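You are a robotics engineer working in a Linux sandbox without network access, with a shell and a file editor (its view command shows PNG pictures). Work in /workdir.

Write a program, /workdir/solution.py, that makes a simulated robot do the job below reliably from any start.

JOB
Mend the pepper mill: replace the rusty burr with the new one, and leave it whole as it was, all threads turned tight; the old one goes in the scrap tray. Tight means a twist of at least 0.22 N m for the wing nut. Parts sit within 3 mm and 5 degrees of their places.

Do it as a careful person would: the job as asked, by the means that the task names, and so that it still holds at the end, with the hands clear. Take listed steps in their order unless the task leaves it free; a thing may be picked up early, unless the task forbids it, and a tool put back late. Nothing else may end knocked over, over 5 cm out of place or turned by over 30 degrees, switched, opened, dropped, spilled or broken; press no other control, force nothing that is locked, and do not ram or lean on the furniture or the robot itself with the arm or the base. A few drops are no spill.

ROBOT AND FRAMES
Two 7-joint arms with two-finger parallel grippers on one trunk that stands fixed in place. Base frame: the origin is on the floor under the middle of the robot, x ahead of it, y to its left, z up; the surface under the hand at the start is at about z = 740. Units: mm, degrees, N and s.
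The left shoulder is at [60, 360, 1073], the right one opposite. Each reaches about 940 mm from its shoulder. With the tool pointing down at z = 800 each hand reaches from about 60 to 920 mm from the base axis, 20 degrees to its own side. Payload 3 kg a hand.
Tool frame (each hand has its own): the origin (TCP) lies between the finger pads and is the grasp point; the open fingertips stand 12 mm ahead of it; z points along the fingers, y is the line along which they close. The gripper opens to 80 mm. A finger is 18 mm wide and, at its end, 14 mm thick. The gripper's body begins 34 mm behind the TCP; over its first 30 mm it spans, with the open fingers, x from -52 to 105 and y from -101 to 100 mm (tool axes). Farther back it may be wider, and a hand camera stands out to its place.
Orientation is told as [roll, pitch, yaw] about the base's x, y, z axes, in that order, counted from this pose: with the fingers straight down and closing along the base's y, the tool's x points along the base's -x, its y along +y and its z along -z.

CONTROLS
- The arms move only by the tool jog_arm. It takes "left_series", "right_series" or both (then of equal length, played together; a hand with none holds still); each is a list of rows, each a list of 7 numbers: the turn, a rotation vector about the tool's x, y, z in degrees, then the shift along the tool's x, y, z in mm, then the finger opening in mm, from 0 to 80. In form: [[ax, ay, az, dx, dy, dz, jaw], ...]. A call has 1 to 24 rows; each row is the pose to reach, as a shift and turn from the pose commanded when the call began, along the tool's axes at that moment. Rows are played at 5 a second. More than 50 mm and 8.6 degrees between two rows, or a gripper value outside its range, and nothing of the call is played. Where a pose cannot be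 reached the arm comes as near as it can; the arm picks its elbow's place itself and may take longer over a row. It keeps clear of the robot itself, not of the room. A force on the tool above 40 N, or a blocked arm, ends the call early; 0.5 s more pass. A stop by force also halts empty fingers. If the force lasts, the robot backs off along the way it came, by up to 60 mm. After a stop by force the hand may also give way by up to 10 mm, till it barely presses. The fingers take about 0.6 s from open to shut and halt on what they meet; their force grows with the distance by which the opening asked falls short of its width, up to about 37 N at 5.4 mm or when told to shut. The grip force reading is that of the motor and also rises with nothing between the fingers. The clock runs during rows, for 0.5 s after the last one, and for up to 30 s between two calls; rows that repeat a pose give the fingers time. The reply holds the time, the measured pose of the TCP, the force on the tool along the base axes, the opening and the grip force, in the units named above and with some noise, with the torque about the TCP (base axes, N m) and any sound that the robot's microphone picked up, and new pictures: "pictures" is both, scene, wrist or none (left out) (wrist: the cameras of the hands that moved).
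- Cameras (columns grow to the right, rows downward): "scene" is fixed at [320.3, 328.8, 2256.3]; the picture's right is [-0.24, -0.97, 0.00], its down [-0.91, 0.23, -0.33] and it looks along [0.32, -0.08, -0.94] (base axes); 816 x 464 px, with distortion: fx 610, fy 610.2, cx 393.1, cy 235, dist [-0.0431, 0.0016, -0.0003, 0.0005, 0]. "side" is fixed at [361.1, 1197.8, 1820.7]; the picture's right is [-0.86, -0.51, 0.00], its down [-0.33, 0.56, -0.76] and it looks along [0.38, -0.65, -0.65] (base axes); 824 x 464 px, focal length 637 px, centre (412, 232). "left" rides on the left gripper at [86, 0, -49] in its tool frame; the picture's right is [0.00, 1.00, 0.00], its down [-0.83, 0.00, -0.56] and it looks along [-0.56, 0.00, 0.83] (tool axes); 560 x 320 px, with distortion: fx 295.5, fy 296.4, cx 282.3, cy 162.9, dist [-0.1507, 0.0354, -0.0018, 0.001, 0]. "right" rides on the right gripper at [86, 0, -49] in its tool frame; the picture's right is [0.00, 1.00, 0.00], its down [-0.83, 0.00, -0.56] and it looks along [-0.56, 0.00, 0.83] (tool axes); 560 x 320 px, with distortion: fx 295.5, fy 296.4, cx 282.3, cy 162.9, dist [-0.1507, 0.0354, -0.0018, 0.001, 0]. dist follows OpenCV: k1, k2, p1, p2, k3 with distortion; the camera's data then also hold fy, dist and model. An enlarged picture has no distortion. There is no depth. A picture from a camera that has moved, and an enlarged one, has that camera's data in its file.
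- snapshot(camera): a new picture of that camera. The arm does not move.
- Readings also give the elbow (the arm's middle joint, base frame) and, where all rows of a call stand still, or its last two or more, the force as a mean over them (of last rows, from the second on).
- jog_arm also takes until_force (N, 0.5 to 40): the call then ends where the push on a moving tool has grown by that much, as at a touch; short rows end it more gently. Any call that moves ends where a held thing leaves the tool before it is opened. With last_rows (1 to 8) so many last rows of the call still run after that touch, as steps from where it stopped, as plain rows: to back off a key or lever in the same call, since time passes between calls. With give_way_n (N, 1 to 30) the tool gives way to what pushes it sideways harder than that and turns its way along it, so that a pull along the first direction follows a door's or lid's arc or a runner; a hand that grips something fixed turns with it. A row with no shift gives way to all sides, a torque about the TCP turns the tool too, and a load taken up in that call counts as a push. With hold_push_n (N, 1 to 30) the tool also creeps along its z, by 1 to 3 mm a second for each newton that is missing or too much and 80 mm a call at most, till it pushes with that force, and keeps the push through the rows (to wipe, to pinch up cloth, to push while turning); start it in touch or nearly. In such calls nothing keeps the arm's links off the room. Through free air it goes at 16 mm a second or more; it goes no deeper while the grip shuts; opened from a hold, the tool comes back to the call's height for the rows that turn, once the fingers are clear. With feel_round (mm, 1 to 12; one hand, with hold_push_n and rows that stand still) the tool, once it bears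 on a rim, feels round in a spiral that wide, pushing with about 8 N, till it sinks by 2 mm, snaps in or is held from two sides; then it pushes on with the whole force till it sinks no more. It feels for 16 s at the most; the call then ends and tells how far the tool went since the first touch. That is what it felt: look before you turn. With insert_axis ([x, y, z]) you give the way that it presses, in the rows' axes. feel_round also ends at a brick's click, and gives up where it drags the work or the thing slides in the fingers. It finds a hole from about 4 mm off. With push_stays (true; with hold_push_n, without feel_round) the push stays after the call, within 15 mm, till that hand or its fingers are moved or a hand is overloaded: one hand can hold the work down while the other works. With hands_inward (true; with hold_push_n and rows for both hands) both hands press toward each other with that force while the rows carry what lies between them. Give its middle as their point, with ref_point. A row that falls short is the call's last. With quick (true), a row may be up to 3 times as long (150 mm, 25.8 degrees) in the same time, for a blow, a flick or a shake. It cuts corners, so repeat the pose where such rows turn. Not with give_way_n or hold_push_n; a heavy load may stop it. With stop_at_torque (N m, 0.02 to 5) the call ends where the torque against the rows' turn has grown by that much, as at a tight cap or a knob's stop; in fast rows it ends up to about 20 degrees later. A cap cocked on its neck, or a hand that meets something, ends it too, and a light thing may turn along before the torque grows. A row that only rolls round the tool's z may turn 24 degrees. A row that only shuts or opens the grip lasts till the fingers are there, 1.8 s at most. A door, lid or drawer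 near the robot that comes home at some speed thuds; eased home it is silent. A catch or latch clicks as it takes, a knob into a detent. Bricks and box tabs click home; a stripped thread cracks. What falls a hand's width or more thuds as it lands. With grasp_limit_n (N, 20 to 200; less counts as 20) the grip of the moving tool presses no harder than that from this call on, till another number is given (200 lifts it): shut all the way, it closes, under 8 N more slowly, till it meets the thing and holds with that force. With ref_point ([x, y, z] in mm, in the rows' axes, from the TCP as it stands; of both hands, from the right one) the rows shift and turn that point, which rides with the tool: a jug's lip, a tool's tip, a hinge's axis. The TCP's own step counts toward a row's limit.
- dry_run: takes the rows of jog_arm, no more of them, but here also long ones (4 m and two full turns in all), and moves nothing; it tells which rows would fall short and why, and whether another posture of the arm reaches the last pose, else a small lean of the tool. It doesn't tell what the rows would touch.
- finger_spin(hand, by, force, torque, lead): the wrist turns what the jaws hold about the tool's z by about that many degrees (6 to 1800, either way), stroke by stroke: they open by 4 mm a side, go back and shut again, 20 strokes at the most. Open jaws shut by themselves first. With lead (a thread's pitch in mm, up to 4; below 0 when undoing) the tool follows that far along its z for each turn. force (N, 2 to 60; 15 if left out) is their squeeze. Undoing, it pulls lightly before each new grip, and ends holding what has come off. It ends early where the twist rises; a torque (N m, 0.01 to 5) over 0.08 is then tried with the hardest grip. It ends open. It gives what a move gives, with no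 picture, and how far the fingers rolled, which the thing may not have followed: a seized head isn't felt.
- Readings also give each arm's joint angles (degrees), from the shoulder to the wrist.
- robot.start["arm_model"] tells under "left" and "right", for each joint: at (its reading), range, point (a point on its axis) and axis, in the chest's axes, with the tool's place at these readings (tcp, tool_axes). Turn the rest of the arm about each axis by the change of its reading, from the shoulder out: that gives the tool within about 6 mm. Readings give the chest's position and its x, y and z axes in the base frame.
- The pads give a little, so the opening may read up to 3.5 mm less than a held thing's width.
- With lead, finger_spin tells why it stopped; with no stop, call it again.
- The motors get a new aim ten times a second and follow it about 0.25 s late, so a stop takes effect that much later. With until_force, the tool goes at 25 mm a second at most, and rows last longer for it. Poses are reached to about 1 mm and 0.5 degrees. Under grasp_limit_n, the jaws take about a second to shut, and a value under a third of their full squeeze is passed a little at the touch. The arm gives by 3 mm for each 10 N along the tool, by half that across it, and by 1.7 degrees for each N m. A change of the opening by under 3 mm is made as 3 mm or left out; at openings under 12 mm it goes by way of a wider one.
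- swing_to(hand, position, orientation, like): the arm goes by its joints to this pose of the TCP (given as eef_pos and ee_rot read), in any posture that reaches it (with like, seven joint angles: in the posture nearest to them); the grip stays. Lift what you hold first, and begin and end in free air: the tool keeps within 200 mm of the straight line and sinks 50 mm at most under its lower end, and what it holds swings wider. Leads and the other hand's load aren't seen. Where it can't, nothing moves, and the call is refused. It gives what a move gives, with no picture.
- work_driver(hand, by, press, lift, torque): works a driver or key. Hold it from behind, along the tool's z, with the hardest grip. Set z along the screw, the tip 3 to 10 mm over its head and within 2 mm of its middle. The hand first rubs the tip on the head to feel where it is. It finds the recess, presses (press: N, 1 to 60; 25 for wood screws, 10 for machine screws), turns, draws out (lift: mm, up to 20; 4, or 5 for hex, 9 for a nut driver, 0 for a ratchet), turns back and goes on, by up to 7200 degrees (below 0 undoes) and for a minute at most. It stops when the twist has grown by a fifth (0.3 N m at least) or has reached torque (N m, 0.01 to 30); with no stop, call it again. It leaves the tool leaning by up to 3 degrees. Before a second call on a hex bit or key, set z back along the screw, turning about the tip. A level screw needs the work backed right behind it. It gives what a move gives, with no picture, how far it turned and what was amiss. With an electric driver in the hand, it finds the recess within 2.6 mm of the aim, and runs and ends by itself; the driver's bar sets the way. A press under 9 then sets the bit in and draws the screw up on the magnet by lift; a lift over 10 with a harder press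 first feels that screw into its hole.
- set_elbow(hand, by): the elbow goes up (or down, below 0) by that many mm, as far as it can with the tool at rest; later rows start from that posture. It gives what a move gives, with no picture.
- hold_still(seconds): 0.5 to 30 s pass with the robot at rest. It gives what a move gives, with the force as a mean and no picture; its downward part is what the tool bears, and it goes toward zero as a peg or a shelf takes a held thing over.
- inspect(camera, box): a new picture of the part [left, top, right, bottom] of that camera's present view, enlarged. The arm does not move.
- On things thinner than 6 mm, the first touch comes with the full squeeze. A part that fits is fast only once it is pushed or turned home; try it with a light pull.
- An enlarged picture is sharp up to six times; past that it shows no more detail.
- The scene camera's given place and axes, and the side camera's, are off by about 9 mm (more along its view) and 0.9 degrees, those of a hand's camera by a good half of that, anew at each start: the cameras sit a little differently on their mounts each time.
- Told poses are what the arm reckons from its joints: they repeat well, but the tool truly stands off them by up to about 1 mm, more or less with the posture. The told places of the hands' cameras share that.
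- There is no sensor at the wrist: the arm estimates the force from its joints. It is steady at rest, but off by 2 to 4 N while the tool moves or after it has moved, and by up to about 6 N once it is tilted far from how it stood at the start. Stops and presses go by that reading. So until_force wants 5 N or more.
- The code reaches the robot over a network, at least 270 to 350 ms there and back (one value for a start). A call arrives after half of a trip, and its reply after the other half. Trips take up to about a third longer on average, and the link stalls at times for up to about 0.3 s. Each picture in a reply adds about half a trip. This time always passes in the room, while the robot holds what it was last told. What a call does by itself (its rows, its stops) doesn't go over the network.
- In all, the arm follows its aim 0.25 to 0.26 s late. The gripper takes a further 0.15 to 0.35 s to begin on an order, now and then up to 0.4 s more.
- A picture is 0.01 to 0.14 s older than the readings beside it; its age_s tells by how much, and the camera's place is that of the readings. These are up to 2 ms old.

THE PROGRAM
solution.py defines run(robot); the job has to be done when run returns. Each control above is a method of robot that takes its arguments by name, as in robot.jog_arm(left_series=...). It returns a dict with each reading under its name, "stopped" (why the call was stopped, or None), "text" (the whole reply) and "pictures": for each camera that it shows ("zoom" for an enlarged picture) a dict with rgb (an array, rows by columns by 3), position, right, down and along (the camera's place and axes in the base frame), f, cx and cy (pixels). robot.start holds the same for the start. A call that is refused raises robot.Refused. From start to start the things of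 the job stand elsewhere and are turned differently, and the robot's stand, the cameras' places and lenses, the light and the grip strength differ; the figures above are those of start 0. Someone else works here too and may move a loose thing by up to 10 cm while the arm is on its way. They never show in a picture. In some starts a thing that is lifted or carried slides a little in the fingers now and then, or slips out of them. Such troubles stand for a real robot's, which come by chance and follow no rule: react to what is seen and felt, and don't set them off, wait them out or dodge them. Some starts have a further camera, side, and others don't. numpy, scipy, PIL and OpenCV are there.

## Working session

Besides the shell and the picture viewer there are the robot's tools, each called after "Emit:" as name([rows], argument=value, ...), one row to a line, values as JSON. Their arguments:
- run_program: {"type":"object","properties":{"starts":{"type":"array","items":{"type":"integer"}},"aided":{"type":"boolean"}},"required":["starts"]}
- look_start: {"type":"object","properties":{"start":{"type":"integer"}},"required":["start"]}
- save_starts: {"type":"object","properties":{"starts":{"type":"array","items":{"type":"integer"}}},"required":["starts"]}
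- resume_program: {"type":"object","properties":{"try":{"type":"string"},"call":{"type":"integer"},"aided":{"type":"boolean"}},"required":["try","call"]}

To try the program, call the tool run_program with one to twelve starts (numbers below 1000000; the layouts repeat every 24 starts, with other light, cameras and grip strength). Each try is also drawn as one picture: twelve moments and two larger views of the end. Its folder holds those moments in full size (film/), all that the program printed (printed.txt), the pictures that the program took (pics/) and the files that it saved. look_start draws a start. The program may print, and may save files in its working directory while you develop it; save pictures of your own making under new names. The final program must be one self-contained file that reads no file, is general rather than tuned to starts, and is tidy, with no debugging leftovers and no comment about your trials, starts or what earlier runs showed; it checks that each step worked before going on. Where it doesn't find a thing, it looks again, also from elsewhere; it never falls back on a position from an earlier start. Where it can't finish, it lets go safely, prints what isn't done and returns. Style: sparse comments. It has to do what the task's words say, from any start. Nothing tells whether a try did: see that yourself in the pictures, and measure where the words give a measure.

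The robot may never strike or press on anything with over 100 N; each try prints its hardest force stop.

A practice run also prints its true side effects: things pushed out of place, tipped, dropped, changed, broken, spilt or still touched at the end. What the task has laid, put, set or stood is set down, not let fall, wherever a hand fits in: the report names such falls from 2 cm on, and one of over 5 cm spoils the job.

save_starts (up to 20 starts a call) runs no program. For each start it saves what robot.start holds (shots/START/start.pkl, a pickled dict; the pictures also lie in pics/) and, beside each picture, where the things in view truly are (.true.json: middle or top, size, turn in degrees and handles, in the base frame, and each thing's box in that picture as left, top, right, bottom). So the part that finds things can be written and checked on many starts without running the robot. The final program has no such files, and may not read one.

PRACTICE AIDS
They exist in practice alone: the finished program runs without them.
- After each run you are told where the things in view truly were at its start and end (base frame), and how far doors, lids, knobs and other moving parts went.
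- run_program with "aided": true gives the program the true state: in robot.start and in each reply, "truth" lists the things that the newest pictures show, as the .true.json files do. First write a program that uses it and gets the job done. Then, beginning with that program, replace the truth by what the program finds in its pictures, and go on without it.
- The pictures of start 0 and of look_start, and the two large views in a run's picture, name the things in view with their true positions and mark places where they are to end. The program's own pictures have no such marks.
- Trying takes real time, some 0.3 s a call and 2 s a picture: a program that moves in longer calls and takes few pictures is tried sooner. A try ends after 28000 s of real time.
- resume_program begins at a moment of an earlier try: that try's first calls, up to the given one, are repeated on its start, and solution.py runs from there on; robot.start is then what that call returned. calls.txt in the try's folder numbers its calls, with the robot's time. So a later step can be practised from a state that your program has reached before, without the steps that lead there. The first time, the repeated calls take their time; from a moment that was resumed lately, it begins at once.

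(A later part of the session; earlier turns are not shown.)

```bash
cd /workdir && sed -n 330,830p solution.py
```

```text
        ahead = local[:, 2] > 5
        if solid.colour is None or ahead.sum() < 3:
            continue
        flat = local[ahead, :2] / local[ahead, 2:]
        ring = cv2.convexHull((flat * view.focal).astype(np.float32), returnPoints=False).ravel()
        ring = np.append(ring, ring[0])
        sides = np.diff(flat[ring], axis=0)
        run = np.append(0, np.cumsum(np.linalg.norm(sides, axis=1))) * view.focal[0]
        at = np.arange(spacing / 2, run[-1], max(spacing, run[-1] / 400))
        side = np.searchsorted(run, at) - 1
        share = ((at - run[side]) / np.diff(run)[side])[:, None]
        corners, depth = solid.points[ahead][ring], local[ahead, 2:][ring]
        near, far = (1 - share) / depth[side], share / depth[side + 1]
        points.append((corners[side] * near + corners[side + 1] * far) / (near + far))
        normals.append(np.stack([sides[side, 1], -sides[side, 0]], axis=1))
        owners.append(np.full(len(at), index))
    if not points:
        return np.zeros((0, 3)), np.zeros((0, 2)), np.zeros(0, object)
    points, normals, owners = np.concatenate(points), np.concatenate(normals), np.concatenate(owners)
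    normals /= np.linalg.norm(normals, axis=1, keepdims=True)
    colours = np.array([solid.colour for solid in solids], object)[owners]

    local = apply(to_camera, points)
    flat = local[:, :2] / local[:, 2:]
    pixels = view.distort(flat)
    along = view.distort(flat + 1e-3 * np.stack([-normals[:, 1], normals[:, 0]], axis=1)) - pixels
    keep = view.shows(pixels, 4) & (np.abs(flat).max(axis=1) < 1.5)
    beside = local + np.pad(normals, ((0, 0), (0, 1))) * local[:, 2:] * 2.0 / view.focal[0]
    for group, place in [(solids, pose), *others, *view.fingers]:
        back = inverse(place) @ view.pose
        for index, solid in enumerate(group):
            test = keep & (owners != index) if group is solids and place is pose else keep.copy()
            met = solid.met_at(back[:3, 3], apply(back, beside[test]))
            blends = (colours[test] == solid.colour) | (solid.colour is None)
            keep[test] = met >= np.where(blends, np.inf, 0.995)
    normals = np.stack([along[:, 1], -along[:, 0]], axis=1) / np.linalg.norm(along, axis=1, keepdims=True)
    return points[keep], normals[keep], colours[keep]


def edges(view, pixels, normals, colours, reach):
    """Along each normal, the offset (pixels) at which the colour ends, and whether it does."""
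    steps = np.arange(-np.ceil(reach) - 3.5, np.ceil(reach) + 3.6, 0.5)
    line = pixels[:, None] + normals[:, None] * steps[None, :, None]
    across = np.stack([-normals[:, 1], normals[:, 0]], axis=1)[:, None]
    strip = sum(view.sample(line + k * across) for k in (-0.8, 0, 0.8)) / 3
    like = likeness(strip, view.table, loose=True)
    # Steel mirrors its surroundings, so only its contrast with the background tells where it ends.
    contrast = np.log((strip + 20) / (strip[:, -4:].mean(axis=1, keepdims=True) + 20))
    like["steel"] = expit((np.linalg.norm(contrast, axis=2) + 2 * np.ptp(contrast, axis=2) - 0.3) / 0.07)
    member = np.zeros(strip.shape[:2], np.float32)
    for colour in set(colours):
        member[colours == colour] = like[colour][colours == colour]
    smooth = cv2.GaussianBlur(128 * (strip / 128) ** 2, (7, 1), 1.3)
    slope = np.linalg.norm(np.gradient(smooth, axis=1), axis=2)
    mean = cv2.blur(member, (5, 1))
    fall = np.clip(np.roll(mean, 4, axis=1) - np.roll(mean, -4, axis=1), 0, 1)
    peak = (slope >= np.roll(slope, 1, axis=1)) & (slope >= np.roll(slope, -1, axis=1))
    worth = peak * fall * np.sqrt(slope) * (np.abs(steps) <= reach) * np.exp(-0.5 * (steps / reach) ** 2)
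    best, row = np.clip(worth.argmax(axis=1), 1, len(steps) - 2), np.arange(len(pixels))
    a, b, c = (slope[row, best + k] for k in (-1, 0, 1))
    offset = steps[best] + 0.25 * (a - c) / np.minimum(a - 2 * b + c, -1e-6)
    found = (worth[row, best] > 0) & (fall[row, best] > 0.3) & (b > 0.4)
    return np.where(found, offset, 0.0), found


def fit(solids, pose, views, slack, reach=6.0, pivot=None, others=(), camera_slack=(0,) * 6):
    """Fit a part's outline to the views. `slack` is the doubt in its pose (mm, degrees) in the
    pivot's frame, `reach` how far (mm) to search. Returns the pose and the share of the outline found."""
    pivot = pose if pivot is None else pivot
    doubt = np.array([*slack, *camera_slack], float)
    free = np.flatnonzero(doubt)
    cameras, within = [view.pose for view in views], inverse(pivot) @ pose
    state, share = np.zeros(12), 0.0

    def placed(x):
        return pivot @ nudge(x[:6]) @ within

    def offsets(x, marks):
        part, fix = placed(x), nudge(x[6:])
        return np.concatenate([((view.project(apply(part, points), camera @ fix) - goals) * normals).sum(axis=1)
                               for view, camera, points, normals, goals in marks])

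    for narrow in (1.0, 0.7, 0.4, 0.2, 0.1, 0.0):
        part, marks, total, widths = placed(state), [], 0, []
        for view, camera in zip(views, cameras):
            points, normals, colours = outline(view, solids, part, others)
            if len(points):
                pixels = view.project(apply(part, points))
                width = float(np.clip(narrow * reach * view.scale(apply(part, points.mean(axis=0))), 3.0, 60.0))
                offset, found = edges(view, pixels, normals, colours, width)
                goals = pixels + normals * offset[:, None]
                marks.append((view, camera, points[found], normals[found], goals[found]))
                widths.append(np.full(found.sum(), width))
                total += len(points)
        if sum(map(len, widths)) < 12:
            return pose, 0.0
        tolerance = 0.25 * np.concatenate(widths)
        for _ in range(3):
            miss = offsets(state, marks)
            weight = 0.25 / (1 + (miss / tolerance) ** 2) / np.maximum(tolerance / 3, 1) ** 2
            rates = np.stack([(offsets(state + 0.01 * np.eye(12)[k], marks) - miss) / 0.01 for k in free], axis=1)
            stiffness = rates.T @ (rates * weight[:, None]) + np.diag(doubt[free] ** -2.0)
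            state[free] -= np.linalg.solve(stiffness, rates.T @ (weight * miss) + state[free] / doubt[free] ** 2)
        for view, camera in zip(views, cameras):
            view.pose = camera @ nudge(state[6:])
        share = np.sum(np.abs(offsets(state, marks)) < 1.5) / total
    return placed(state), share


def calibrate(solids, pose, views, slack):
    """Fit a thing together with the mounting of the camera that took the views, from coarse to fine."""
    for reach in (35, 20, 10):
        pose, share = fit(solids, pose, views, slack, reach, camera_slack=(5, 5, 5, 0.6, 0.6, 0.6))
    return pose, share


def silhouette(view, solids, pose, corner, shape):
    mask = np.zeros(shape, np.uint8)
    for solid in solids:
        if apply(inverse(view.pose) @ pose, solid.points)[:, 2].min() > 5:
            pixels = np.clip(view.project(apply(pose, solid.points)) - corner, -2000, 2000)
            cv2.fillConvexPoly(mask, cv2.convexHull(np.round(pixels * 16).astype(np.int32)), 1, cv2.LINE_8, 4)
    return mask


def backdrop(view, known):
    """For each pixel, the depth and the colour of the nearest known thing."""
    depth, colours = np.full(view.rgb.shape[:2], np.inf), np.full(view.rgb.shape[:2], "table", object)
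    for solids, pose in [*known, *view.fingers]:
        back, eye = inverse(pose), view.pose[:3, 3]
        for solid in solids:
            rows, columns = np.nonzero(silhouette(view, [solid], pose, (0, 0), depth.shape))
            met = solid.met_at(apply(back, eye), apply(back, eye + view.rays(np.stack([columns, rows], axis=1))))
            nearer = met < depth[rows, columns]
            depth[rows[nearer], columns[nearer]], colours[rows[nearer], columns[nearer]] = met[nearer], solid.colour
    return depth, colours


def colour_mask(view, solids, known=(), clear_from=np.inf):
    """Where the picture has a part's colours, and where it could show them. Known things hide the part,
    unless they lie beyond the depth `clear_from` and its colour stands out against theirs."""
    rgb = cv2.GaussianBlur(view.rgb, (0, 0), 0.7)
    bare = likeness(rgb, view.table)["table"].astype(np.float32)
    shade = (cv2.blur(bare * rgb.mean(axis=2) / view.table.mean(), (81, 81)) + 0.02) / (cv2.blur(bare, (81, 81)) + 0.02)
    like = likeness(rgb / shade[..., None], view.table)
    # Paper and shadows are as grey as steel, but not as mottled.
    tone = np.log(view.rgb.mean(axis=2) + 20)
    mottled = cv2.blur(tone * tone, (7, 7)) - cv2.blur(tone, (7, 7)) ** 2 > 0.005
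    like["steel"] = cv2.morphologyEx(like["steel"] * mottled, cv2.MORPH_OPEN, np.ones((3, 3), np.uint8))
    depth, behind = backdrop(view, known)
    mask, visible = np.zeros(depth.shape, bool), np.ones(depth.shape, bool)
    for colour in {solid.colour for solid in solids}:
        stands_out = np.any([behind == other for other in ("table", *CONTRASTS.get(colour, ()))], axis=0)
        shown = cv2.erode((stands_out & (depth >= clear_from)).astype(np.uint8), np.ones((5, 5), np.uint8)) > 0
        mask |= shown & (like[colour] > 0.5)
        visible &= shown
    return mask, visible | mask


def overlap(view, solids, pose, mask, visible):
    """How well a part's silhouette covers the mask about it (0 to 1)."""
    pixels = view.project(apply(pose, corners_of(solids)))
    pad = 4 + 0.15 * np.ptp(pixels, axis=0).max()
    low = np.clip(pixels.min(axis=0) - pad, 0, view.size).astype(int)
    high = np.clip(pixels.max(axis=0) + pad, 0, view.size).astype(int)
    if np.any(high <= low):
        return 0.0
    window = np.s_[low[1]:high[1], low[0]:high[0]]
    drawn = (silhouette(view, solids, pose, low, mask[window].shape) > 0) & visible[window]
    return (drawn & mask[window]).sum() / max((drawn | mask[window]).sum(), 1)


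def blobs(mask):
    """The pixels (column, row) of each patch of a mask."""
    joined = cv2.morphologyEx(mask.astype(np.uint8), cv2.MORPH_CLOSE, np.ones((5, 5), np.uint8))
    count, labels, stats, _ = cv2.connectedComponentsWithStats(joined)
    return [np.argwhere(labels == k)[:, ::-1] for k in range(1, count) if stats[k, 4] >= 12]


def in_front(spot):
    return 420 < spot[0] < 1050 and abs(spot[1]) < 740


def sightings(view, solids, known=()):
    """Poses upright on the table that explain the patches of a thing's colours, as (overlap, pose), the best first."""
    mask, visible = colour_mask(view, solids, known)
    corners = corners_of(solids)
    middle, length = middle_of(solids), length_of(solids)
    found = []
    for pixels in blobs(mask):
        aim = view.point((pixels.min(axis=0) + pixels.max(axis=0)) / 2, TABLE + middle[2])
        if in_front(aim) and 0.25 < np.ptp(pixels, axis=0).max() / view.scale(aim) / length < 2.2:
            poses = []
            for yaw in range(0, 180, 15):
                pose = frame(aim, yaw) @ frame(-middle)
                drawn = view.project(apply(pose, corners))
                pose[:3, 3] += aim - view.point((drawn.min(axis=0) + drawn.max(axis=0)) / 2, aim[2])
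                poses.append((overlap(view, solids, pose, mask, visible), pose))
            found.append(max(poses, key=lambda entry: entry[0]))
    return sorted(found, key=lambda entry: -entry[0])


def patches(view, solids, known):
    """Spots at which the picture may show a part, however it lies, as (promise, spot)."""
    depth, found, length = backdrop(view, known)[0], [], length_of(solids)
    for pixels in blobs(colour_mask(view, solids, known, 0)[0]):
        centre = pixels.mean(axis=0)
        ground = min(view.depth(view.point(centre, TABLE)), np.median(depth[pixels[:, 1], pixels[:, 0]]))
        spot = view.pose[:3, 3] + view.rays(centre) * (ground - 0.15 * length)
        pose = frame(spot, heading(view.pose[:3, 0]), roll=60) @ frame(-middle_of(solids))
        area = len(pixels) / max(silhouette(view, solids, pose, (0, 0), depth.shape).sum(), 1)
        if in_front(spot) and 0.15 < area < 3 and np.ptp(pixels, axis=0).max() < 2 * length * view.scale(spot):
            found.append((min(area, 1 / area), spot))
    return found


def rough_poses(solids, windows, spot, step):
    """Each attitude of a part, at the place near a spot where the masks of all views agree with it best."""
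    cells = spot + step * (np.moveaxis(np.indices((53, 53, 53)), 0, -1) - 26)
    votes = (cells[..., 2] > TABLE).astype(np.float32)
    for view, low, mask, visible in windows:
        weight = cv2.GaussianBlur(np.where(visible, mask, 0.3), (0, 0), 0.4 * step * view.scale(spot))
        pixels = (view.project(cells) - low).astype(np.float32).reshape(53, -1, 2)
        votes *= 0.1 + cv2.remap(weight, pixels, None, cv2.INTER_LINEAR).reshape(votes.shape)
    middle = middle_of(solids)
    body = np.concatenate([np.random.default_rng(0).choice(filling([solid]), 32 // len(solids)) for solid in solids])
    for attitude in product(range(0, 360, 20), (-60, -30, 0, 30, 60), range(0, 360, 45)):
        turn = frame((0, 0, 0), *attitude) @ frame(-middle)
        shifts = np.clip(np.round(apply(turn, body) / step).astype(int) + 12, 0, 24)
        total = sum(votes[i:i + 29, j:j + 29, k:k + 29] for i, j, k in shifts)
        yield frame(cells[12:41, 12:41, 12:41].reshape(-1, 3)[total.argmax()]) @ turn


def varied(guesses, count):
    """The best of some (worth, pose) pairs, no two of the same attitude."""
    kept = []
    for worth, pose in sorted(guesses, key=lambda entry: -entry[0]):
        if len(kept) < count and all(np.sum(pose[:3, :3] * other[:3, :3]) < 2.9 for _, other in kept):
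            kept.append((worth, pose))
    return kept


def locate(solids, views, known, spot, hints=()):
    """The pose of any attitude near a spot that best explains the views, with its overlap and its share of outline.
    Hinted poses count for a little more, and poses that rest on nothing for less."""
    middle, length = middle_of(solids), length_of(solids)
    windows, radius = [], 0.7 * length + 25
    for view in views:
        mask, visible = colour_mask(view, solids, known, view.depth(spot) - 0.4 * length)
        centre, half = view.project(spot), 1.3 * radius * view.scale(spot)
        low, high = (np.clip(centre + side * half, 0, view.size).astype(int) for side in (-1, 1))
        window = np.s_[low[1]:high[1], low[0]:high[0]]
        if mask[window].size:
            windows.append((view, low, mask[window], visible[window]))

    def rated(pose):
        pose = raised(pose, max(TABLE - lowest(solids, pose), 0))
        shared, covered = 0, 1
        for view, low, mask, visible in windows:
            drawn = (silhouette(view, solids, pose, low, mask.shape) > 0) & visible
            shared, covered = shared + np.count_nonzero(drawn & mask), covered + np.count_nonzero(drawn | mask)
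        return shared / covered, pose

    def stirred(entry, by):
        step = nudge(by * steps * chance.normal(size=6) * (chance.random(6) < 0.45))
        return max(entry, rated(entry[1] @ frame(middle) @ step @ frame(-middle)), key=lambda trial: trial[0])

    chance, body = np.random.default_rng(0), filling(solids)
    levers = [np.linalg.norm(np.cross(body - middle, axis), axis=1).max() for axis in np.eye(3)]
    steps = 0.08 * length * np.append(np.ones(3), np.degrees(1 / np.array(levers)))
    guesses = [rated(pose) for pose in rough_poses(solids, windows, spot, radius / 16)]
    for keep, by in ((40, 1.0), (16, 0.5), (6, 0.25)):
        guesses = varied(guesses, keep)
        for _ in range(800 // keep):
            guesses = [stirred(entry, by * chance.random()) for entry in guesses]
    results, hinted = [], sorted(map(rated, hints), key=lambda entry: -entry[0])[:3]
    for index, (_, pose) in enumerate(hinted + guesses):
        for reach in (6, 3):
            pose, share = fit(solids, pose, views, (4, 4, 4, 10, 10, 10), reach, frame(apply(pose, middle)), known)
        afloat = min(lowest(solids, pose) - TABLE, max(clearance(apply(pose, body), known), 0))
        cover, share = rated(pose)[0], share / (1 + (afloat / 10) ** 2)
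        results.append((cover + 0.5 * share + 0.1 * (index < len(hinted)), pose, cover, share))
    return max(results, key=lambda result: result[0])[1:]

# ---------------------------------------------------------------- arms

class Slipped(Trouble):
    """The held part is no longer in the fingers."""


class Blocked(Trouble):
    """The hand did not get to where it was sent."""


class Arm:
    def __init__(self, robot, side):
        self.robot, self.side, self.reply = robot, side, robot.start
        self.sign = 1 if side == "left" else -1
        model = robot.start["arm_model"][side]
        self.shoulder = np.add(robot.start["chest position"], model["point"][0])
        self.easy_joints = [float(angle) for angle in model["at"]]
        self.jaw, self.holding = 80.0, False
        self.fix, self.tint = np.eye(4), None

    def read(self, name):
        return np.array(self.reply[f"{self.side}_{name}"], float)

    @property
    def pose(self):
        roll, pitch, yaw = self.read("ee_rot")
        return tool_at(self.read("eef_pos"), yaw, pitch, roll)

    @property
    def at(self):
        return self.read("eef_pos")

    @property
    def gap(self):
        return float(self.read("finger_gap"))

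    @property
    def yaw(self):
        return self.angles(self.pose)[2]

    @property
    def twist(self):
        return self.read("wrist_torque")[2]

    @property
    def mirrored(self):
        """Whether the shoulder is turning into its mirror posture, where the told poses stand off differently."""
        first, second, third = self.read("joint angles")[:3]
        return abs(third - first) > (200 if second > 0 else 90)

    def bearing(self, point):
        return heading(np.asarray(point)[:2] - self.shoulder[:2])

    def angles(self, pose):
        """Roll, pitch and yaw, with the yaw unwound as the last joint's range requires."""
        roll, pitch, yaw = Rotation.from_matrix(pose[:3, :3] @ DOWN).as_euler("xyz", degrees=True)
        return np.array([roll, pitch, nearest(yaw, self.bearing(pose[:3, 3]) - 45 * self.sign)])

    def wrist(self, pose):
        """The flange and the middle of the wrist at a tool pose, counted from the shoulder."""
        axis = pose[:3, 2]
        flange = pose[:3, 3] - 207 * axis - self.shoulder
        across = flange - (flange @ axis) * axis
        return flange, flange - 88 * across / np.linalg.norm(across)

    def posture(self, pose):
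        """The reach that is left over (mm) and the bend of the wrist (joint 6), the elbow being up."""
        axis, (flange, wrist) = pose[:3, 2], self.wrist(pose)
        span = np.linalg.norm(wrist)
        slope = np.arccos(min((393 ** 2 + span ** 2 - 327 ** 2) / (2 * 393 * span), 1)) - np.arcsin(wrist[2] / span)
        lean = np.arctan2(axis @ unit(heading(flange)), -axis[2])
        return 719 - span, 78 - np.degrees(slope + lean)

    def forearm_clearance(self, pose, obstacles):
        """The wrist and the forearm's side bar, taken as balls, against the table and the obstacles' corners."""
        flange, wrist = self.wrist(pose)
        aside = self.sign * np.cross(pose[:3, 2], flange - wrist) / 88
        back = 0.3 * UP - wrist / np.linalg.norm(wrist)
        bar = [wrist + 85 * aside + k * back for k in (0, 50, 100)]
        balls = self.shoulder + np.array([flange, wrist, wrist + 45 * aside, *bar])
        corners = np.concatenate([apply(place, corners_of(solids)) for solids, place in obstacles])
        return min(np.linalg.norm(corners[:, None] - balls, axis=2).min(), balls[:, 2].min() - TABLE) - 55

    def reaches(self, pose):
        spare, bend = self.posture(pose)
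        turn = self.sign * (self.angles(pose)[2] - self.bearing(pose[:3, 3]))
        return spare > 3 and bend > -30 and -197 < turn < 112 and apart(pose[:3, 3], self.shoulder) > 280

    def drawn_in(self, pose, spare=5.0):
        """The pose, drawn toward the shoulder as far as the arm's reach demands."""
        for _ in range(5):
            lack = min(spare - self.posture(pose)[0], apart(pose[:3, 3], self.shoulder) - 400)
            if lack > 0:
                pose = frame(-lack * unit(self.bearing(pose[:3, 3]))) @ pose
        return pose

    def play(self, rows, **options):
        rows = [[float(value) for value in row] for row in rows]
        self.reply = self.robot.jog_arm(**{f"{self.side}_series": rows}, **options)
        self.jaw = rows[-1][6]
        stopped = self.reply["stopped"]
        if self.holding and self.jaw == 0:
            if stopped and "left the tool" in stopped:
                self.reply = self.robot.hold_still(seconds=0.8)
            if self.gap < 1.5:
                self.holding = False
                raise Slipped("a part slipped from the fingers")
        return stopped

    def shift(self, by, turn=0.0, pace=30.0, spin=8.0, rest=0, **options):
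        """Go on from the commanded pose by a shift in base axes and a roll, counted as seen from above."""
        step = np.concatenate([-turn * UP, self.pose[:3, :3].T @ np.asarray(by, float)])
        count = int(np.ceil(max(np.linalg.norm(by) / pace, abs(turn) / spin, 1)))
        rows = [[*step * min(k + 1, count) / count, self.jaw] for k in range(min(count + rest, 24))]
        return self.play(rows, **options)

    def between(self, start, goal, share):
        roll, pitch, yaw = (1 - share) * self.angles(start) + share * self.angles(goal)
        return tool_at((1 - share) * start[:3, 3] + share * goal[:3, 3], yaw, pitch, roll)

    def course(self, start, goal, pace):
        """The way between two poses, straight where the reach allows, in legs of rows that ease in and out."""
        def along(share):
            return self.drawn_in(self.between(start, goal, share), spare)

        turn, spare = self.angles(goal) - self.angles(start), min(5, self.posture(start)[0], self.posture(goal)[0])
        length = 20 * np.linalg.norm(np.diff([along(k / 20)[:3, 3] for k in range(21)], axis=0), axis=1).max()
        span = max(length / pace, np.hypot(abs(turn[0]) + abs(turn[2]), turn[1]) / 7.8)
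        legs = int(span // 20) + 1
        speeds = np.ones(max(int(np.ceil(span / legs + (span > 1))), 1))
        speeds[[0, -1]] = 0.5
        return [[along((leg + share) / legs) for share in np.cumsum(speeds) / speeds.sum()] for leg in range(legs)]

    def move(self, goal, jaw=None, pace=42.0, rest=0, via=(), **options):
        """Go to a pose by way of others. Returns why the move was stopped, if it was."""
        stops = [self.pose, *via, goal]
        legs = [leg for start, end in zip(stops, stops[1:]) for leg in self.course(start, end, pace)]
        stopped = None
        while legs and not stopped:
            poses = legs.pop(0)
            while legs and len(poses) + len(legs[0]) < 23:
                poses = poses + poses[-1:] + legs.pop(0)
            steps = inverse(self.pose) @ np.array(poses + poses[-1:] * rest)
            turns = Rotation.from_matrix(steps[:, :3, :3]).as_rotvec(degrees=True)
            rows = [[*turn, *step[:3, 3], self.jaw if jaw is None else jaw] for turn, step in zip(turns, steps)]
            stopped = self.play(rows, **options) or (None if self.near(poses[-1], 7, 3) else "the hand fell short")
        return stopped

    def near(self, goal, distance, angle):
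        error = inverse(goal) @ self.pose
        turn = np.degrees(Rotation.from_matrix(error[:3, :3]).magnitude())
        return np.linalg.norm(error[:3, 3]) < distance and turn < angle

    def over(self, goal):
        return self.near(raised(goal, self.at[2] - goal[2, 3]), 25, 20)

    def go(self, goal, jaw=None, height=0.0):
        """Move through free air, crossing over at a given height or higher, and make sure of arriving."""
        for attempt in range(4):
            if attempt == 2 or attempt == 0 and height and self.mirrored and not self.holding:
                self.unwind()
                height = max(height, ALOFT + 40)
            ends = () if self.over(goal) else (self.pose, goal)
            via = [self.drawn_in(raised(end, height - end[2, 3])) for end in ends if end[2, 3] < height - 5]
            stopped = self.move(goal, jaw, via=via)
            if self.near(goal, 5, 3):
                return
            if stopped and "short" not in stopped:
                raise Blocked(f"the {self.side} hand was stopped on its way: {stopped}")
        raise Blocked(f"the {self.side} hand cannot get to {goal[:3, 3].round()}")

    def unwind(self):
        """Take up the first posture again, high over the table."""
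        aloft = tool_at(self.shoulder + (620, 0, 10), 0)
        self.move(self.drawn_in(raised(self.pose, aloft[2, 3] - self.at[2])))
        if self.at[2] > ALOFT - 10:
            self.move(aloft)
        if self.at[2] > aloft[2, 3] - 30:
            with suppress(self.robot.Refused):
                self.reply = self.robot.swing_to(hand=self.side, position=aloft[:3, 3].tolist(),
                                                 orientation=[0.0, 0.0, 0.0], like=self.easy_joints)

    def settle(self, goal):
        for _ in range(3):
            if not self.near(goal, 0.45, 0.25):
                self.move(goal, rest=1)

    def lower(self, goal, force=6.0):
        """Go down toward a pose till something is felt. Returns the height left."""
        for _ in range(6):
            level = self.at[2]
            stopped = self.move(goal, pace=2.5 if level - goal[2, 3] < 45 else 4.5, until_force=force)
            if not stopped or level - self.at[2] < 1.5:
                break
        return self.at[2] - goal[2, 3]

    def back_off(self):
        self.shift(-35 * self.pose[:3, 2], pace=8)
        self.shift(25 * UP)

    def set_jaw(self, opening):
        self.holding = False
        return self.play([[0, 0, 0, 0, 0, 0, opening]] * 2)

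    def clasp(self, low, high):
        """Shut the fingers and tell whether they hold something of the expected width."""
        if self.set_jaw(0.0):
            self.shift(1.5 * UP)  # the fingertips have dragged on the table
            self.set_jaw(0.0)
        self.holding = low < self.gap < high
        return self.holding

    def look(self):
        self.play([[0, 0, 0, 0, 0, 0, self.jaw]], pictures="wrist")
        view = View(self.reply["pictures"][self.side], self.fix, self.tint)
        view.fingers = [(fingers(self.gap), self.pose)]
        return view
```

```bash
cd /workdir && sed -n 830,1290p solution.py
```

```text
        return view

    def aimed_at(self, point, yaw, pitch, distance):
        """The tool pose from which the hand's camera has a point in the middle of its picture."""
        sight = np.array([86.0, 0.0, -49.0]) + distance * np.array([-0.56, 0.0, 0.83])
        return self.drawn_in(tool_at(point - tool_at((0, 0, 0), yaw, pitch)[:3, :3] @ sight, yaw, pitch))



# ---------------------------------------------------------------- the job

LEAD = 1.25 / 360
NUT_GAPS = (11, 24)
RUBBING, FIRM, HARD_UP = 0.55, 1.1, 2.1  # N m; a nut may rub on the bridge long before it is home
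IN_HAND = (1, 0.3, 4, 1.5, 4, 2)
RINGS = [r * unit(a + 20 * r) for r, n in ((0, 1), (1.3, 6), (2.7, 10), (4.2, 14)) for a in np.arange(n) * 360 / n]
TWISTS = (0, 10, 20, 30, 40, 50, 5, 15, 25, 35, 45, 55)
HEX_PLAY, BRIDGE_PLAY = 7.0, 1.5
ROUND_ABOUT = ((108, 0, 185), (18, 0, 185), (-72, 0, 185), (-152, 25, 200))


class OutOfReach(Trouble):
    """A loose part cannot be seen or gripped."""


def diameters(x, z, width):
    return [((x, 0, z), unit(angle), width) for angle in range(0, 180, 10)]


class Part:
    """`grips` are the usual tool poses in the part's frame, the best first, and `turn` is the handiest yaw for them.
    `pinches` are further holds, as (middle, direction, width). `period` is the part's symmetry, `rise` frees it
    from the mill, `beside` is where it is best parked, counted from the mill, and `stance` is its tilt there."""

    def __init__(self, name, solids, grips, pinches, opening, width, turn, period, rise, beside, stance=0):
        self.name, self.solids, self.grips, self.pinches = name, solids, grips, pinches
        self.opening, self.width, self.turn, self.period = opening, width, turn, period
        self.rise, self.beside, self.stance = rise, beside, stance
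        self.centre = np.average([solid.points.mean(axis=0) for solid in solids], 0, [solid.volume for solid in solids])
        self.home = self.pose = self.hold = self.arm = None
        self.lost = self.done = self.confirmed = False

    @property
    def now(self):
        return self.pose if self.arm is None else self.arm.pose @ self.hold

    @property
    def spot(self):
        return apply(self.pose, self.centre)

    @property
    def mounted(self):
        return not self.lost and apart(self.now[:3, 3], self.home[:3, 3]) < 12 and tilt_of(self.now) < 25

    def sloping(self, least, most):
        """The pinches that slope by an angle between the two, as the part lies."""
        low, high = np.sin(np.radians([least, most]))
        return [pinch for pinch in self.pinches if low <= abs(self.pose[2, :3] @ pinch[1]) < high]


def make_parts():
    x, y, z = np.eye(3)
    crank = Part("crank", CRANK, [tool_at((0, 0, 14.2), yaw) for yaw in (180, 0)],
                 diameters(0, 8, 23.5) + diameters(74, 22, 25) + [((38, 0, 2.5), y, 13.6), ((38, 0, 2.5), z, 5)],
                 opening=45, width=23.7, turn=-170, period=360, rise=30, beside=(-100, 450))
    slanting = [((0, -2 * side, 9), (0, 0.5 * side, 0.866), 19) for side in (-1, 1)]
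    nuts = [Part("wing nut", NUT, [tool_at((0, 0, 14), 0)],
                 [((0, 0, 14.5), x, 36.5), ((0, 0, 6), y, 16.5), *slanting],
                 opening=44, width=16.0, turn=10, period=180, rise=20, beside=(-160, aside)) for aside in (350, 270)]
    bar = [((along, 0, 5), *way) for along in (-45, -25, 25, 45) for way in ((y, 23.6), (z, 10))]
    bridge = Part("bridge", BRIDGE, [tool_at((0, 0, 25), 0)], diameters(0, 18, 23.7) + bar,
                  opening=45, width=23.7, turn=-80, period=180, rise=66, beside=(-170, 130))
    rim = frame((0, -42, 63.8), roll=20) @ tool_at((-1, -4.5, -6), 0, -45)
    hopper = Part("hopper", HOPPER, [rim], diameters(0, 12, 56),
                  opening=24, width=7.0, turn=-90, period=15, rise=132, beside=(-20, 185))
    shank = [pinch for height in (55, 75, 100) for pinch in diameters(0, height, 11.8)]
    rusty = Part("rusty burr", burr_solids("rust"), [backed(tool_at((0, 0, 63), 0, -60), 3)], shank,
                 opening=36, width=11.6, turn=-10, period=5, rise=30, beside=(-170, -300), stance=97)
    leaning = [tool_at((0, 0, 104), 0, -25), tool_at((0, 0, 97), 0, -45), backed(tool_at((0, 0, 73), 0, -50), 5.5)]
    burr = Part("new burr", burr_solids("steel"), leaning, shank,
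                opening=40, width=11.8, turn=10, period=5, rise=45, beside=(-170, 0), stance=97)
    return crank, *nuts, bridge, hopper, rusty, burr


class Job:
    def __init__(self, robot):
        self.robot = robot
        self.left, self.right = Arm(robot, "left"), Arm(robot, "right")
        self.parts = make_parts()
        self.crank, *self.nuts, self.bridge, self.hopper, self.rusty, self.burr = self.parts
        self.covers = self.parts[:5]
        self.mill = self.tray = self.block = self.spare_block = None
        self.table, self.strokes, self.to_do, self.failed_grips = TABLE, 0, [], []
        self.chance = np.random.default_rng(0)

    def things(self, *without):
        things = [(solids, pose) for solids, pose in ((BASE, self.mill), (TRAY_WALLS, self.tray), (BLOCK, self.block),
                                                      (BLOCK, self.spare_block)) if solids not in without]
        things += [(part.solids, part.now) for part in self.parts if part not in without and not part.lost]
        return [(solids, pose) for solids, pose in things if pose is not None]

    def owner(self, part):
        return self.right if part is self.rusty else self.left

    def withdraw(self, arm):
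        rest = tool_at(arm.shoulder + (320, 140 * arm.sign, 25), 0)
        if not arm.near(rest, 20, 20):
            arm.go(rest, height=ALOFT + 60)

    def make_room(self, arm):
        self.withdraw(self.right if arm is self.left else self.left)

    def view_of(self, arm, point, turn, pitch, distance):
        """A picture of a point, the hand turned from the arm's bearing."""
        self.make_room(arm)
        for more in range(0, 200, 20):
            pose = arm.aimed_at(point, arm.bearing(point) + turn * arm.sign, pitch, distance + more)
            if pose[2, 3] > TABLE + 240 or clearance(apply(pose, hand_points(arm.jaw)), self.things()) > 28:
                break
        with suppress(Blocked):
            arm.go(pose, height=ALOFT)
        return arm.look()

    # ------------------------------------------------------------ finding

    def overviews(self):
        """Pictures of the whole table, first from the fixed cameras and then from the hands."""
        for camera in ("scene", "side"):
            if camera in self.robot.start["pictures"]:
                self.withdraw(self.right)
                self.withdraw(self.left)
                yield View(self.robot.snapshot(camera=camera)["pictures"][camera], np.eye(4))
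        for arm, bearing in product((self.left, self.right), (-30, -5, 20)):
            spot = (arm.shoulder + 720 * unit(bearing * arm.sign)) * (1, 1, 0) + TABLE * UP
            yield self.view_of(arm, spot, 0, 10, 450)

    def survey(self):
        seen = []
        for view in self.overviews():
            seen.append(view)
            found = sightings(view, TOP)
            if found and found[0][0] > 0.4 and self.measure_mill(found[0][1]):
                break
        else:
            raise Trouble("the mill is not to be seen")
        self.adjust_right_camera()
        self.tray = self.seek(self.right, TRAY, seen, self.tray_in, "scrap tray")
        self.block = self.seek(self.left, BLOCK, seen, self.block_in, "new burr")
        self.burr.pose = raised(self.block, 5)

    def measure_mill(self, rough):
        """Fit the mill and the hand camera's mounting to views from all round."""
        arm = self.left
        view = self.view_of(arm, apply(rough, 145 * UP), 18, 0, 280)
        found = sightings(view, TOP)
        if not found or found[0][0] < 0.35:
            return False
        arm.tint = view.tint
        pose, _ = fit(TOP, found[0][1], [view], (10, 10, 0, 0, 0, 8), reach=14)
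        stands = ((18, -35, 250), *ROUND_ABOUT, (-72, -30, 240))
        views = [view] + [self.view_of(arm, apply(pose, 145 * UP), *stand) for stand in stands]
        pose, share = calibrate(TOP, pose, views, (10, 10, 10, 0, 0, 5))
        if share < 0.45:
            return False
        arm.fix, self.table = inverse(view.told) @ view.pose, pose[2, 3]
        self.mill = frame(pose[:3, 3], nearest(yaw_of(pose), arm.bearing(pose[:3, 3]) - 90, 180))
        places = ((0, 171), (-60, 142), (60, 142), (0, 132), (0, 68), (0, 53), (0, 53))
        for part, (x, z) in zip(self.parts, places):
            part.home = self.mill @ frame((x, 0, z))
            part.pose = None if part is self.burr else part.home
        for part in (self.crank, *self.nuts):
            pose, _ = self.pointing(part, views[2:6])
            part.home = part.pose = frame(part.home[:3, 3], yaw_of(pose))
        return True

    def pointing(self, part, views):
        """Fit the crank or a wing nut at its place, whichever way it points."""
        marks = CRANK[2:3] if part is self.crank else NUT
        masks = [colour_mask(view, marks) for view in views]
        turns = [part.home @ frame(yaw=yaw) for yaw in range(0, part.period, 5)]
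        best = max(turns, key=lambda turn: sum(overlap(view, marks, turn, *mask) for view, mask in zip(views, masks)))
        return fit(part.solids, best, views, (0.5, 0.5, 3, 1, 3, 5), reach=4, others=self.things(part))

    def adjust_right_camera(self):
        arm, stands = self.right, ((70, -10, 300), (0, -25, 240), (-70, -10, 300))
        views = [self.view_of(arm, apply(self.mill, 130 * UP), *stand) for stand in stands]
        _, share = calibrate(TOP, self.mill, views, (0,) * 6)
        if share > 0.35:
            arm.fix, arm.tint = inverse(views[0].told) @ views[0].pose, views[0].tint

    def seek(self, arm, solids, seen, confirm, name):
        """Take a closer look at whatever may be a thing, till it is confirmed."""
        for view in chain(seen, self.overviews()):
            tried = []
            for score, pose in sightings(view, solids, self.things()):
                place = pose[:3, 3]
                fresh = all(apart(place, old) > 40 for old in tried)
                if score > 0.3 and fresh and 400 < apart(place, arm.shoulder) < 930:
                    tried.append(place)
                    pose = confirm(self.view_of(arm, place, 0, 0, 340))
                    if pose is not None:
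                        return pose
        raise Trouble(f"the {name} is not to be seen")

    def tray_in(self, view):
        known = self.things(TRAY_WALLS)
        for score, pose in sightings(view, TRAY, known)[:2]:
            pose, share = fit(TRAY, pose, [view], (8, 8, 0, 0, 0, 8), reach=12, others=known)
            if score > 0.5 and share > 0.35:
                return pose
        return None

    def block_in(self, view):
        """The block in which the new burr stands."""
        known = self.things(self.burr, BLOCK)
        for score, pose in sightings(view, BLOCK, known)[:3]:
            pose, share = fit(STOCK, pose, [view], (8, 8, 0, 0, 0, 10), reach=10, others=known)
            ring = view.project(apply(pose, [13 * unit(a) + 21 * UP for a in range(0, 360, 30)]))
            wood = likeness(view.sample(ring[None]), view.table)["wood"].mean()
            if score > 0.3 and share > 0.45:
                if wood < 0.4:
                    return pose
                self.spare_block = pose
        return None

    def in_block(self, part):
        return part is self.burr and apart(part.pose[:3, 3], self.block[:3, 3]) < 5 and tilt_of(part.pose) < 10

    def sighted(self, part, view):
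        """Bring a resting part's pose up to date from a picture, if it is about where it was."""
        if self.in_block(part):
            pose, share = fit(STOCK, self.block, [view], (3, 3, 0, 0, 0, 4), reach=5, others=self.things(part, BLOCK))
            if share > 0.45:
                self.block, part.pose = pose, pose @ inverse(self.block) @ part.pose
            return share > 0.45
        slack = (3, 3, 0, 0, 0, 4 * (part.period >= 180)) if tilt_of(part.pose) < 1 else (1.5, 1.5, 0.5, 2, 2, 3)
        pose, share = fit(part.solids, part.pose, [view], slack, 4, frame(part.spot), self.things(part))
        if share > 0.35:
            part.pose = pose
        return share > 0.35

    def search(self, part):
        """Find a part that is not where it was, however it lies."""
        last = part.spot * (1, 1, 0) + self.table * UP
        arm, known, tried = self.arm_for(last), self.things(part), []
        stocked, part.lost = self.in_block(part), True
        if not stocked and apart(last, part.home[:3, 3]) < 60 and self.examine(part, apply(part.home, part.centre)):
            return
        around = (self.view_of(arm, last, *stand, 430) for stand in ((0, 15), (-80, 5), (70, 5), (-170, 20)))
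        for view in chain(around, self.overviews()):
            block = self.block_in(view) if stocked else None
            if block is not None:
                self.block, part.pose, part.lost = block, raised(block, 5), False
                return
            spots = sorted(patches(view, part.solids, known), key=lambda entry: apart(entry[1], last) / 250 - entry[0])
            for spot in [spot for _, spot in spots if all(apart(spot, old) > 35 for old in tried)][:2]:
                tried.append(spot)
                if len(tried) < 16 and self.examine(part, spot):
                    return
        raise OutOfReach(f"the {part.name} is not to be found")

    def arm_for(self, spot):
        return self.left if spot[1] > -50 else self.right

    def examine(self, part, spot):
        """Look at a spot from three sides, and take down the part's pose if it is there."""
        known, length = self.things(part), length_of(part.solids)
        distance = np.clip(4 * length, 190, 340)
        hints = [raised(part.home, by) @ frame(yaw=yaw) for by in (0, 7, 14) for yaw in range(0, part.period, 10)]
        for _ in range(3):
            views = [self.view_of(self.arm_for(spot), spot, *stand, distance) for stand in ((70, 0), (0, 15), (-80, 0))]
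            pose, cover, share = locate(part.solids, views, known, spot, hints * (apart(spot, part.home[:3, 3]) < 60))
            aim, spot = spot, apply(pose, middle_of(part.solids))
            central = np.linalg.norm(spot - aim) < 0.3 * length + 20
            sunk = cover > 0.25 and self.in_hopper(part, pose)
            if central or sunk or cover < 0.15 or not in_front(spot):
                break
        buried = clearance(apply(pose, [part.centre]), [(BASE[:3], self.mill)]) < 0
        plain = cover > 0.15 and share > 0.25 and cover + share > 0.64
        if buried or not (central and plain or sunk):
            return False
        if lowest(part.solids, pose) < self.table + 3:
            pose = frame(pose[:3, 3], yaw_of(pose)) if tilt_of(pose) < 10 else pose
            pose = raised(pose, self.table - lowest(part.solids, pose))
        part.pose, part.lost = pose, False
        return True

    def on_table(self, part):
        return not part.lost and lowest(part.solids, part.pose) < self.table + 6

    def in_hopper(self, part, pose):
        return part in self.nuts and clearance(apply(pose, [part.centre]), [(HOPPER, self.hopper.now)]) < 0

    # ------------------------------------------------------------ gripping

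    def grounded(self, tool, opening):
        """The tool pose, raised as far as the table demands."""
        return raised(tool, max(self.table + sag(tool, opening) - tool[2, 3], 0))

    def room(self, arm, part, tool, opening):
        """The hand's least distance from other things on its way down to a grip; negative where it cannot get there."""
        too_low = tool[2, 3] - sag(tool, opening) < self.table - 1
        if too_low or not (arm.reaches(tool) and arm.reaches(raised(tool, 25))):
            return -np.inf
        way = (tool, *[raised(backed(tool), by) for by in (0, 25, 70)])
        known = self.things(part)
        room = min(clearance(np.concatenate([apply(pose, hand_points(opening)) for pose in way]), known),
                   arm.forearm_clearance(tool, known), arm.forearm_clearance(backed(tool), known))
        failed = any(hand is arm and np.abs((tool - old)[:3] * (60, 60, 60, 1)).max() < 12
                     for hand, old in self.failed_grips)
        return min(room, -0.5) if failed else room

    def best_grip(self, arm, part, pose, grips):
        """Of the part's like poses and the grips, the handiest pair that leaves the hand room, with that room."""
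        def awkward(tool):
            turn = arm.angles(tool)[2] - arm.bearing(tool[:3, 3])
            return abs(nearest(turn - part.turn * arm.sign, 0)) + 600 * abs(tool[2, 1])

        enough, best = 12 if part.stance else 1, (pose, grips[0], -np.inf)
        for grip in grips:
            tools = [pose @ frame(yaw=turn) @ grip for turn in range(0, 360, part.period)]
            for tool in sorted(filter(points_down, tools), key=awkward):
                room = self.room(arm, part, tool, part.opening)
                if room > best[2] + 0.5 or room >= enough:
                    best = tool @ inverse(grip), grip, room
                if room >= enough:
                    return best
        return best

    def grasp(self, part, arm, grip, widths, opening):
        """Shut the fingers on a part after a last look at it, and tell whether they hold it."""
        self.make_room(arm)
        before, tool, confirmed, part.confirmed = part.pose, part.pose @ grip, part.confirmed, False
        with suppress(Blocked):
            arm.go(arm.drawn_in(raised(backed(tool), 25)), opening, ALOFT)
            if not self.sighted(part, arm.look()) and not confirmed:
                self.search(part)
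                part.confirmed = np.linalg.norm(part.spot - apply(before, part.centre)) < 3
                return False
            if np.linalg.norm((part.pose @ grip - tool)[:3, 3]) > 4 or abs(yaw_of(part.pose @ inverse(before))) > 5:
                return False
            tool = self.grounded(part.pose @ grip, opening)
            arm.go(backed(tool))
            if arm.lower(tool, force=9) < -2.5 * tool[2, 2] + 0.5:
                arm.settle(tool)
                if arm.clasp(*widths):
                    part.arm, part.hold = arm, inverse(tool) @ part.pose
                    return True
        self.failed_grips.append((arm, tool))
        arm.set_jaw(opening)
        arm.back_off()
        self.search(part)
        return False

    def usual_plan(self, part):
        """The usual grip as (arm, grip, width, how the part is to lie), if there is room for it."""
        arm, threaded = self.owner(part), part in self.nuts and part.mounted
        grips = [raised(grip, 2 * threaded) for grip in part.grips]
        part.pose, grip, room = self.best_grip(arm, part, part.pose, grips)
        return (arm, grip, part.width, frame(pitch=part.stance)) if threaded or room > -1 else None

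    def take(self, part):
        """Get a part into its usual grip."""
        if part.lost:
            self.search(part)
        for attempt in range(12):
            plan = self.usual_plan(part)
            if plan is None or attempt in (5, 9) and not part.mounted:
                self.set_free(part)
            elif tilt_of(part.pose) > 25 and not part.stance:
                self.rearrange(part, part.beside, *plan)
            elif self.grasp(part, *plan[:2], (part.width - 2.5, part.width + 2.5), part.opening):
                return
        raise OutOfReach(f"the {part.name} cannot be gripped")

    def skew_pinches(self, part):
        """Pinches from all sides, which turn the part as the fingers shut."""
        points, pinches = filling(part.solids), []
        for middle, angle in product({tuple(part.centre), *[pinch[0] for pinch in part.pinches]}, range(0, 180, 20)):
            across, along = unit(angle) @ part.pose[:3, :3], unit(angle + 90) @ part.pose[:3, :3]
            between = (points[np.abs((points - middle) @ along) < 9] - middle) @ across
            if len(between) and np.ptp(between) < 62:
                pinches.append((middle + across * (between.min() + between.max()) / 2, across, np.ptp(between)))
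        return pinches

    def pinch_plans(self, part, pinches):
        """Ways to pinch a part and lay it down nearer to its stance, as (cost, grip, width, how it is to lie)."""
        pitches = np.arange(-60, 61, 4)
        leans = np.array([tool_at((0, 0, 0), 0, pitch) for pitch in pitches])
        ups, sags = leans[:, 2, :3], np.array([sag(lean, 40) for lean in leans])
        corners, plans = corners_of(part.solids), []
        for (middle, direction, width), side in product(pinches, (-1, 1)):
            spot, across = apply(part.pose, middle), side * part.pose[:3, :3] @ direction
            for pitch, lean in zip(pitches, leans):
                attitude = frame(spot, heading(across) - 90, roll=np.degrees(np.arcsin(across[2]))) @ lean
                floor = self.table + 0.3 + sag(attitude, width + 14)
                for along, up in product((-8, -4, 0, 4, 8), (0, 6)):
                    tool = frame(along * unit(heading(across) - 90) + max(up, floor - spot[2]) * UP) @ attitude
                    x, _, z = apply(inverse(tool), spot)
                    if min(9 - abs(x), 12 - z) < 2 or z < -6:
                        continue
                    hold = inverse(tool) @ part.pose
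                    heights = -(apply(hold, corners) @ ups.T).min(axis=0)
                    tilts = np.degrees(np.arccos(np.clip(ups @ hold[:3, 2], -1, 1)))
                    weight = apply(hold, part.centre)
                    costs = (np.maximum(abs(tilts - part.stance), 8) + heights + ups @ weight + 0.1 * abs(pitches)
                             + 10 * np.maximum(sags - heights, 0))
                    cost = (costs.min() + 0.1 * abs(pitch) + 60 * abs(across[2]) - 1.5 * min(9 - abs(x), 12 - z, 6)
                            + 0.15 * np.linalg.norm(weight))
                    plans.append((cost, inverse(hold), width, leans[costs.argmin()] @ hold))
        return plans

    def free_pinch(self, part, pinches):
        itself = [(part.solids, part.pose)]
        options = [(cost + 25 * (arm is not self.owner(part)) + 4 * self.chance.random(), arm, *plan)
                   for cost, *plan in self.pinch_plans(part, pinches) for arm in (self.left, self.right)]
        for _, arm, grip, width, lie in sorted(options, key=lambda option: option[0]):
            tool, opening = part.pose @ grip, width + 16
            if self.room(arm, part, tool, opening) > 1.5:
                way = [apply(backed(tool, by), hand_points(opening)) for by in (0, 15, 35)]
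                if clearance(np.concatenate([*way, apply(tool, finger_points(width + 3))]), itself) > 1:
                    return arm, grip, width, lie
        return None

    def set_free(self, part):
        """Lay a part where its usual grip fits, or else clear away a loose part that bars the way to it."""
        for pinches in (part.sloping(0, 20.5), self.skew_pinches(part), part.sloping(20.5, 45)):
            plan = self.free_pinch(part, pinches)
            if plan:
                return self.rearrange(part, part.beside, *plan)
        far_off = max(self.covers, key=lambda other: apart(self.mill[:2, 3] + other.beside, part.spot)).beside
        for other in sorted(self.covers, key=lambda other: apart(other.spot, part.spot)):
            if other is not part and self.on_table(other) and apart(other.spot, part.spot) < 150:
                plan = self.usual_plan(other) or self.free_pinch(other, other.sloping(0, 20.5))
                if plan:
                    return self.rearrange(other, far_off, *plan)
        raise OutOfReach(f"the {part.name} lies where no hand can take it")

    def rearrange(self, part, beside, arm, grip, width, lie):
        """Take a part by a grip and lay it in the open; it goes back where it lay if that fails."""
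        beside = beside if arm is self.owner(part) else (-170, -130)
        place = self.free_place(arm, part, beside, (-85, -25, 35, 95), grip, lie)
        if self.grasp(part, arm, grip, (2.5, width + 4), width + 16):
            arm.shift(25 * UP, pace=8)
            try:
                self.set_down(part, place)
            except Blocked:
                arm.shift(30 * UP, pace=8)
                self.set_down(part, part.pose)
            self.search(part)

    # ------------------------------------------------------------ carrying

    def check_hold(self, part):
        """See how the part sits in the fingers, and tell whether it has swung round in them."""
        arm, before = part.arm, part.now
        view, pivot = arm.look(), frame(arm.at, yaw_of(arm.pose))
        solids, slack = part.solids, IN_HAND
        if part is self.burr:
            solids, slack = solids[1:2], (0.2, 0.2, 4, 0, 6 * (tilt_of(part.pose) > 20), 0)
        pose, share = fit(solids, before, [view], slack, 7, pivot)
```

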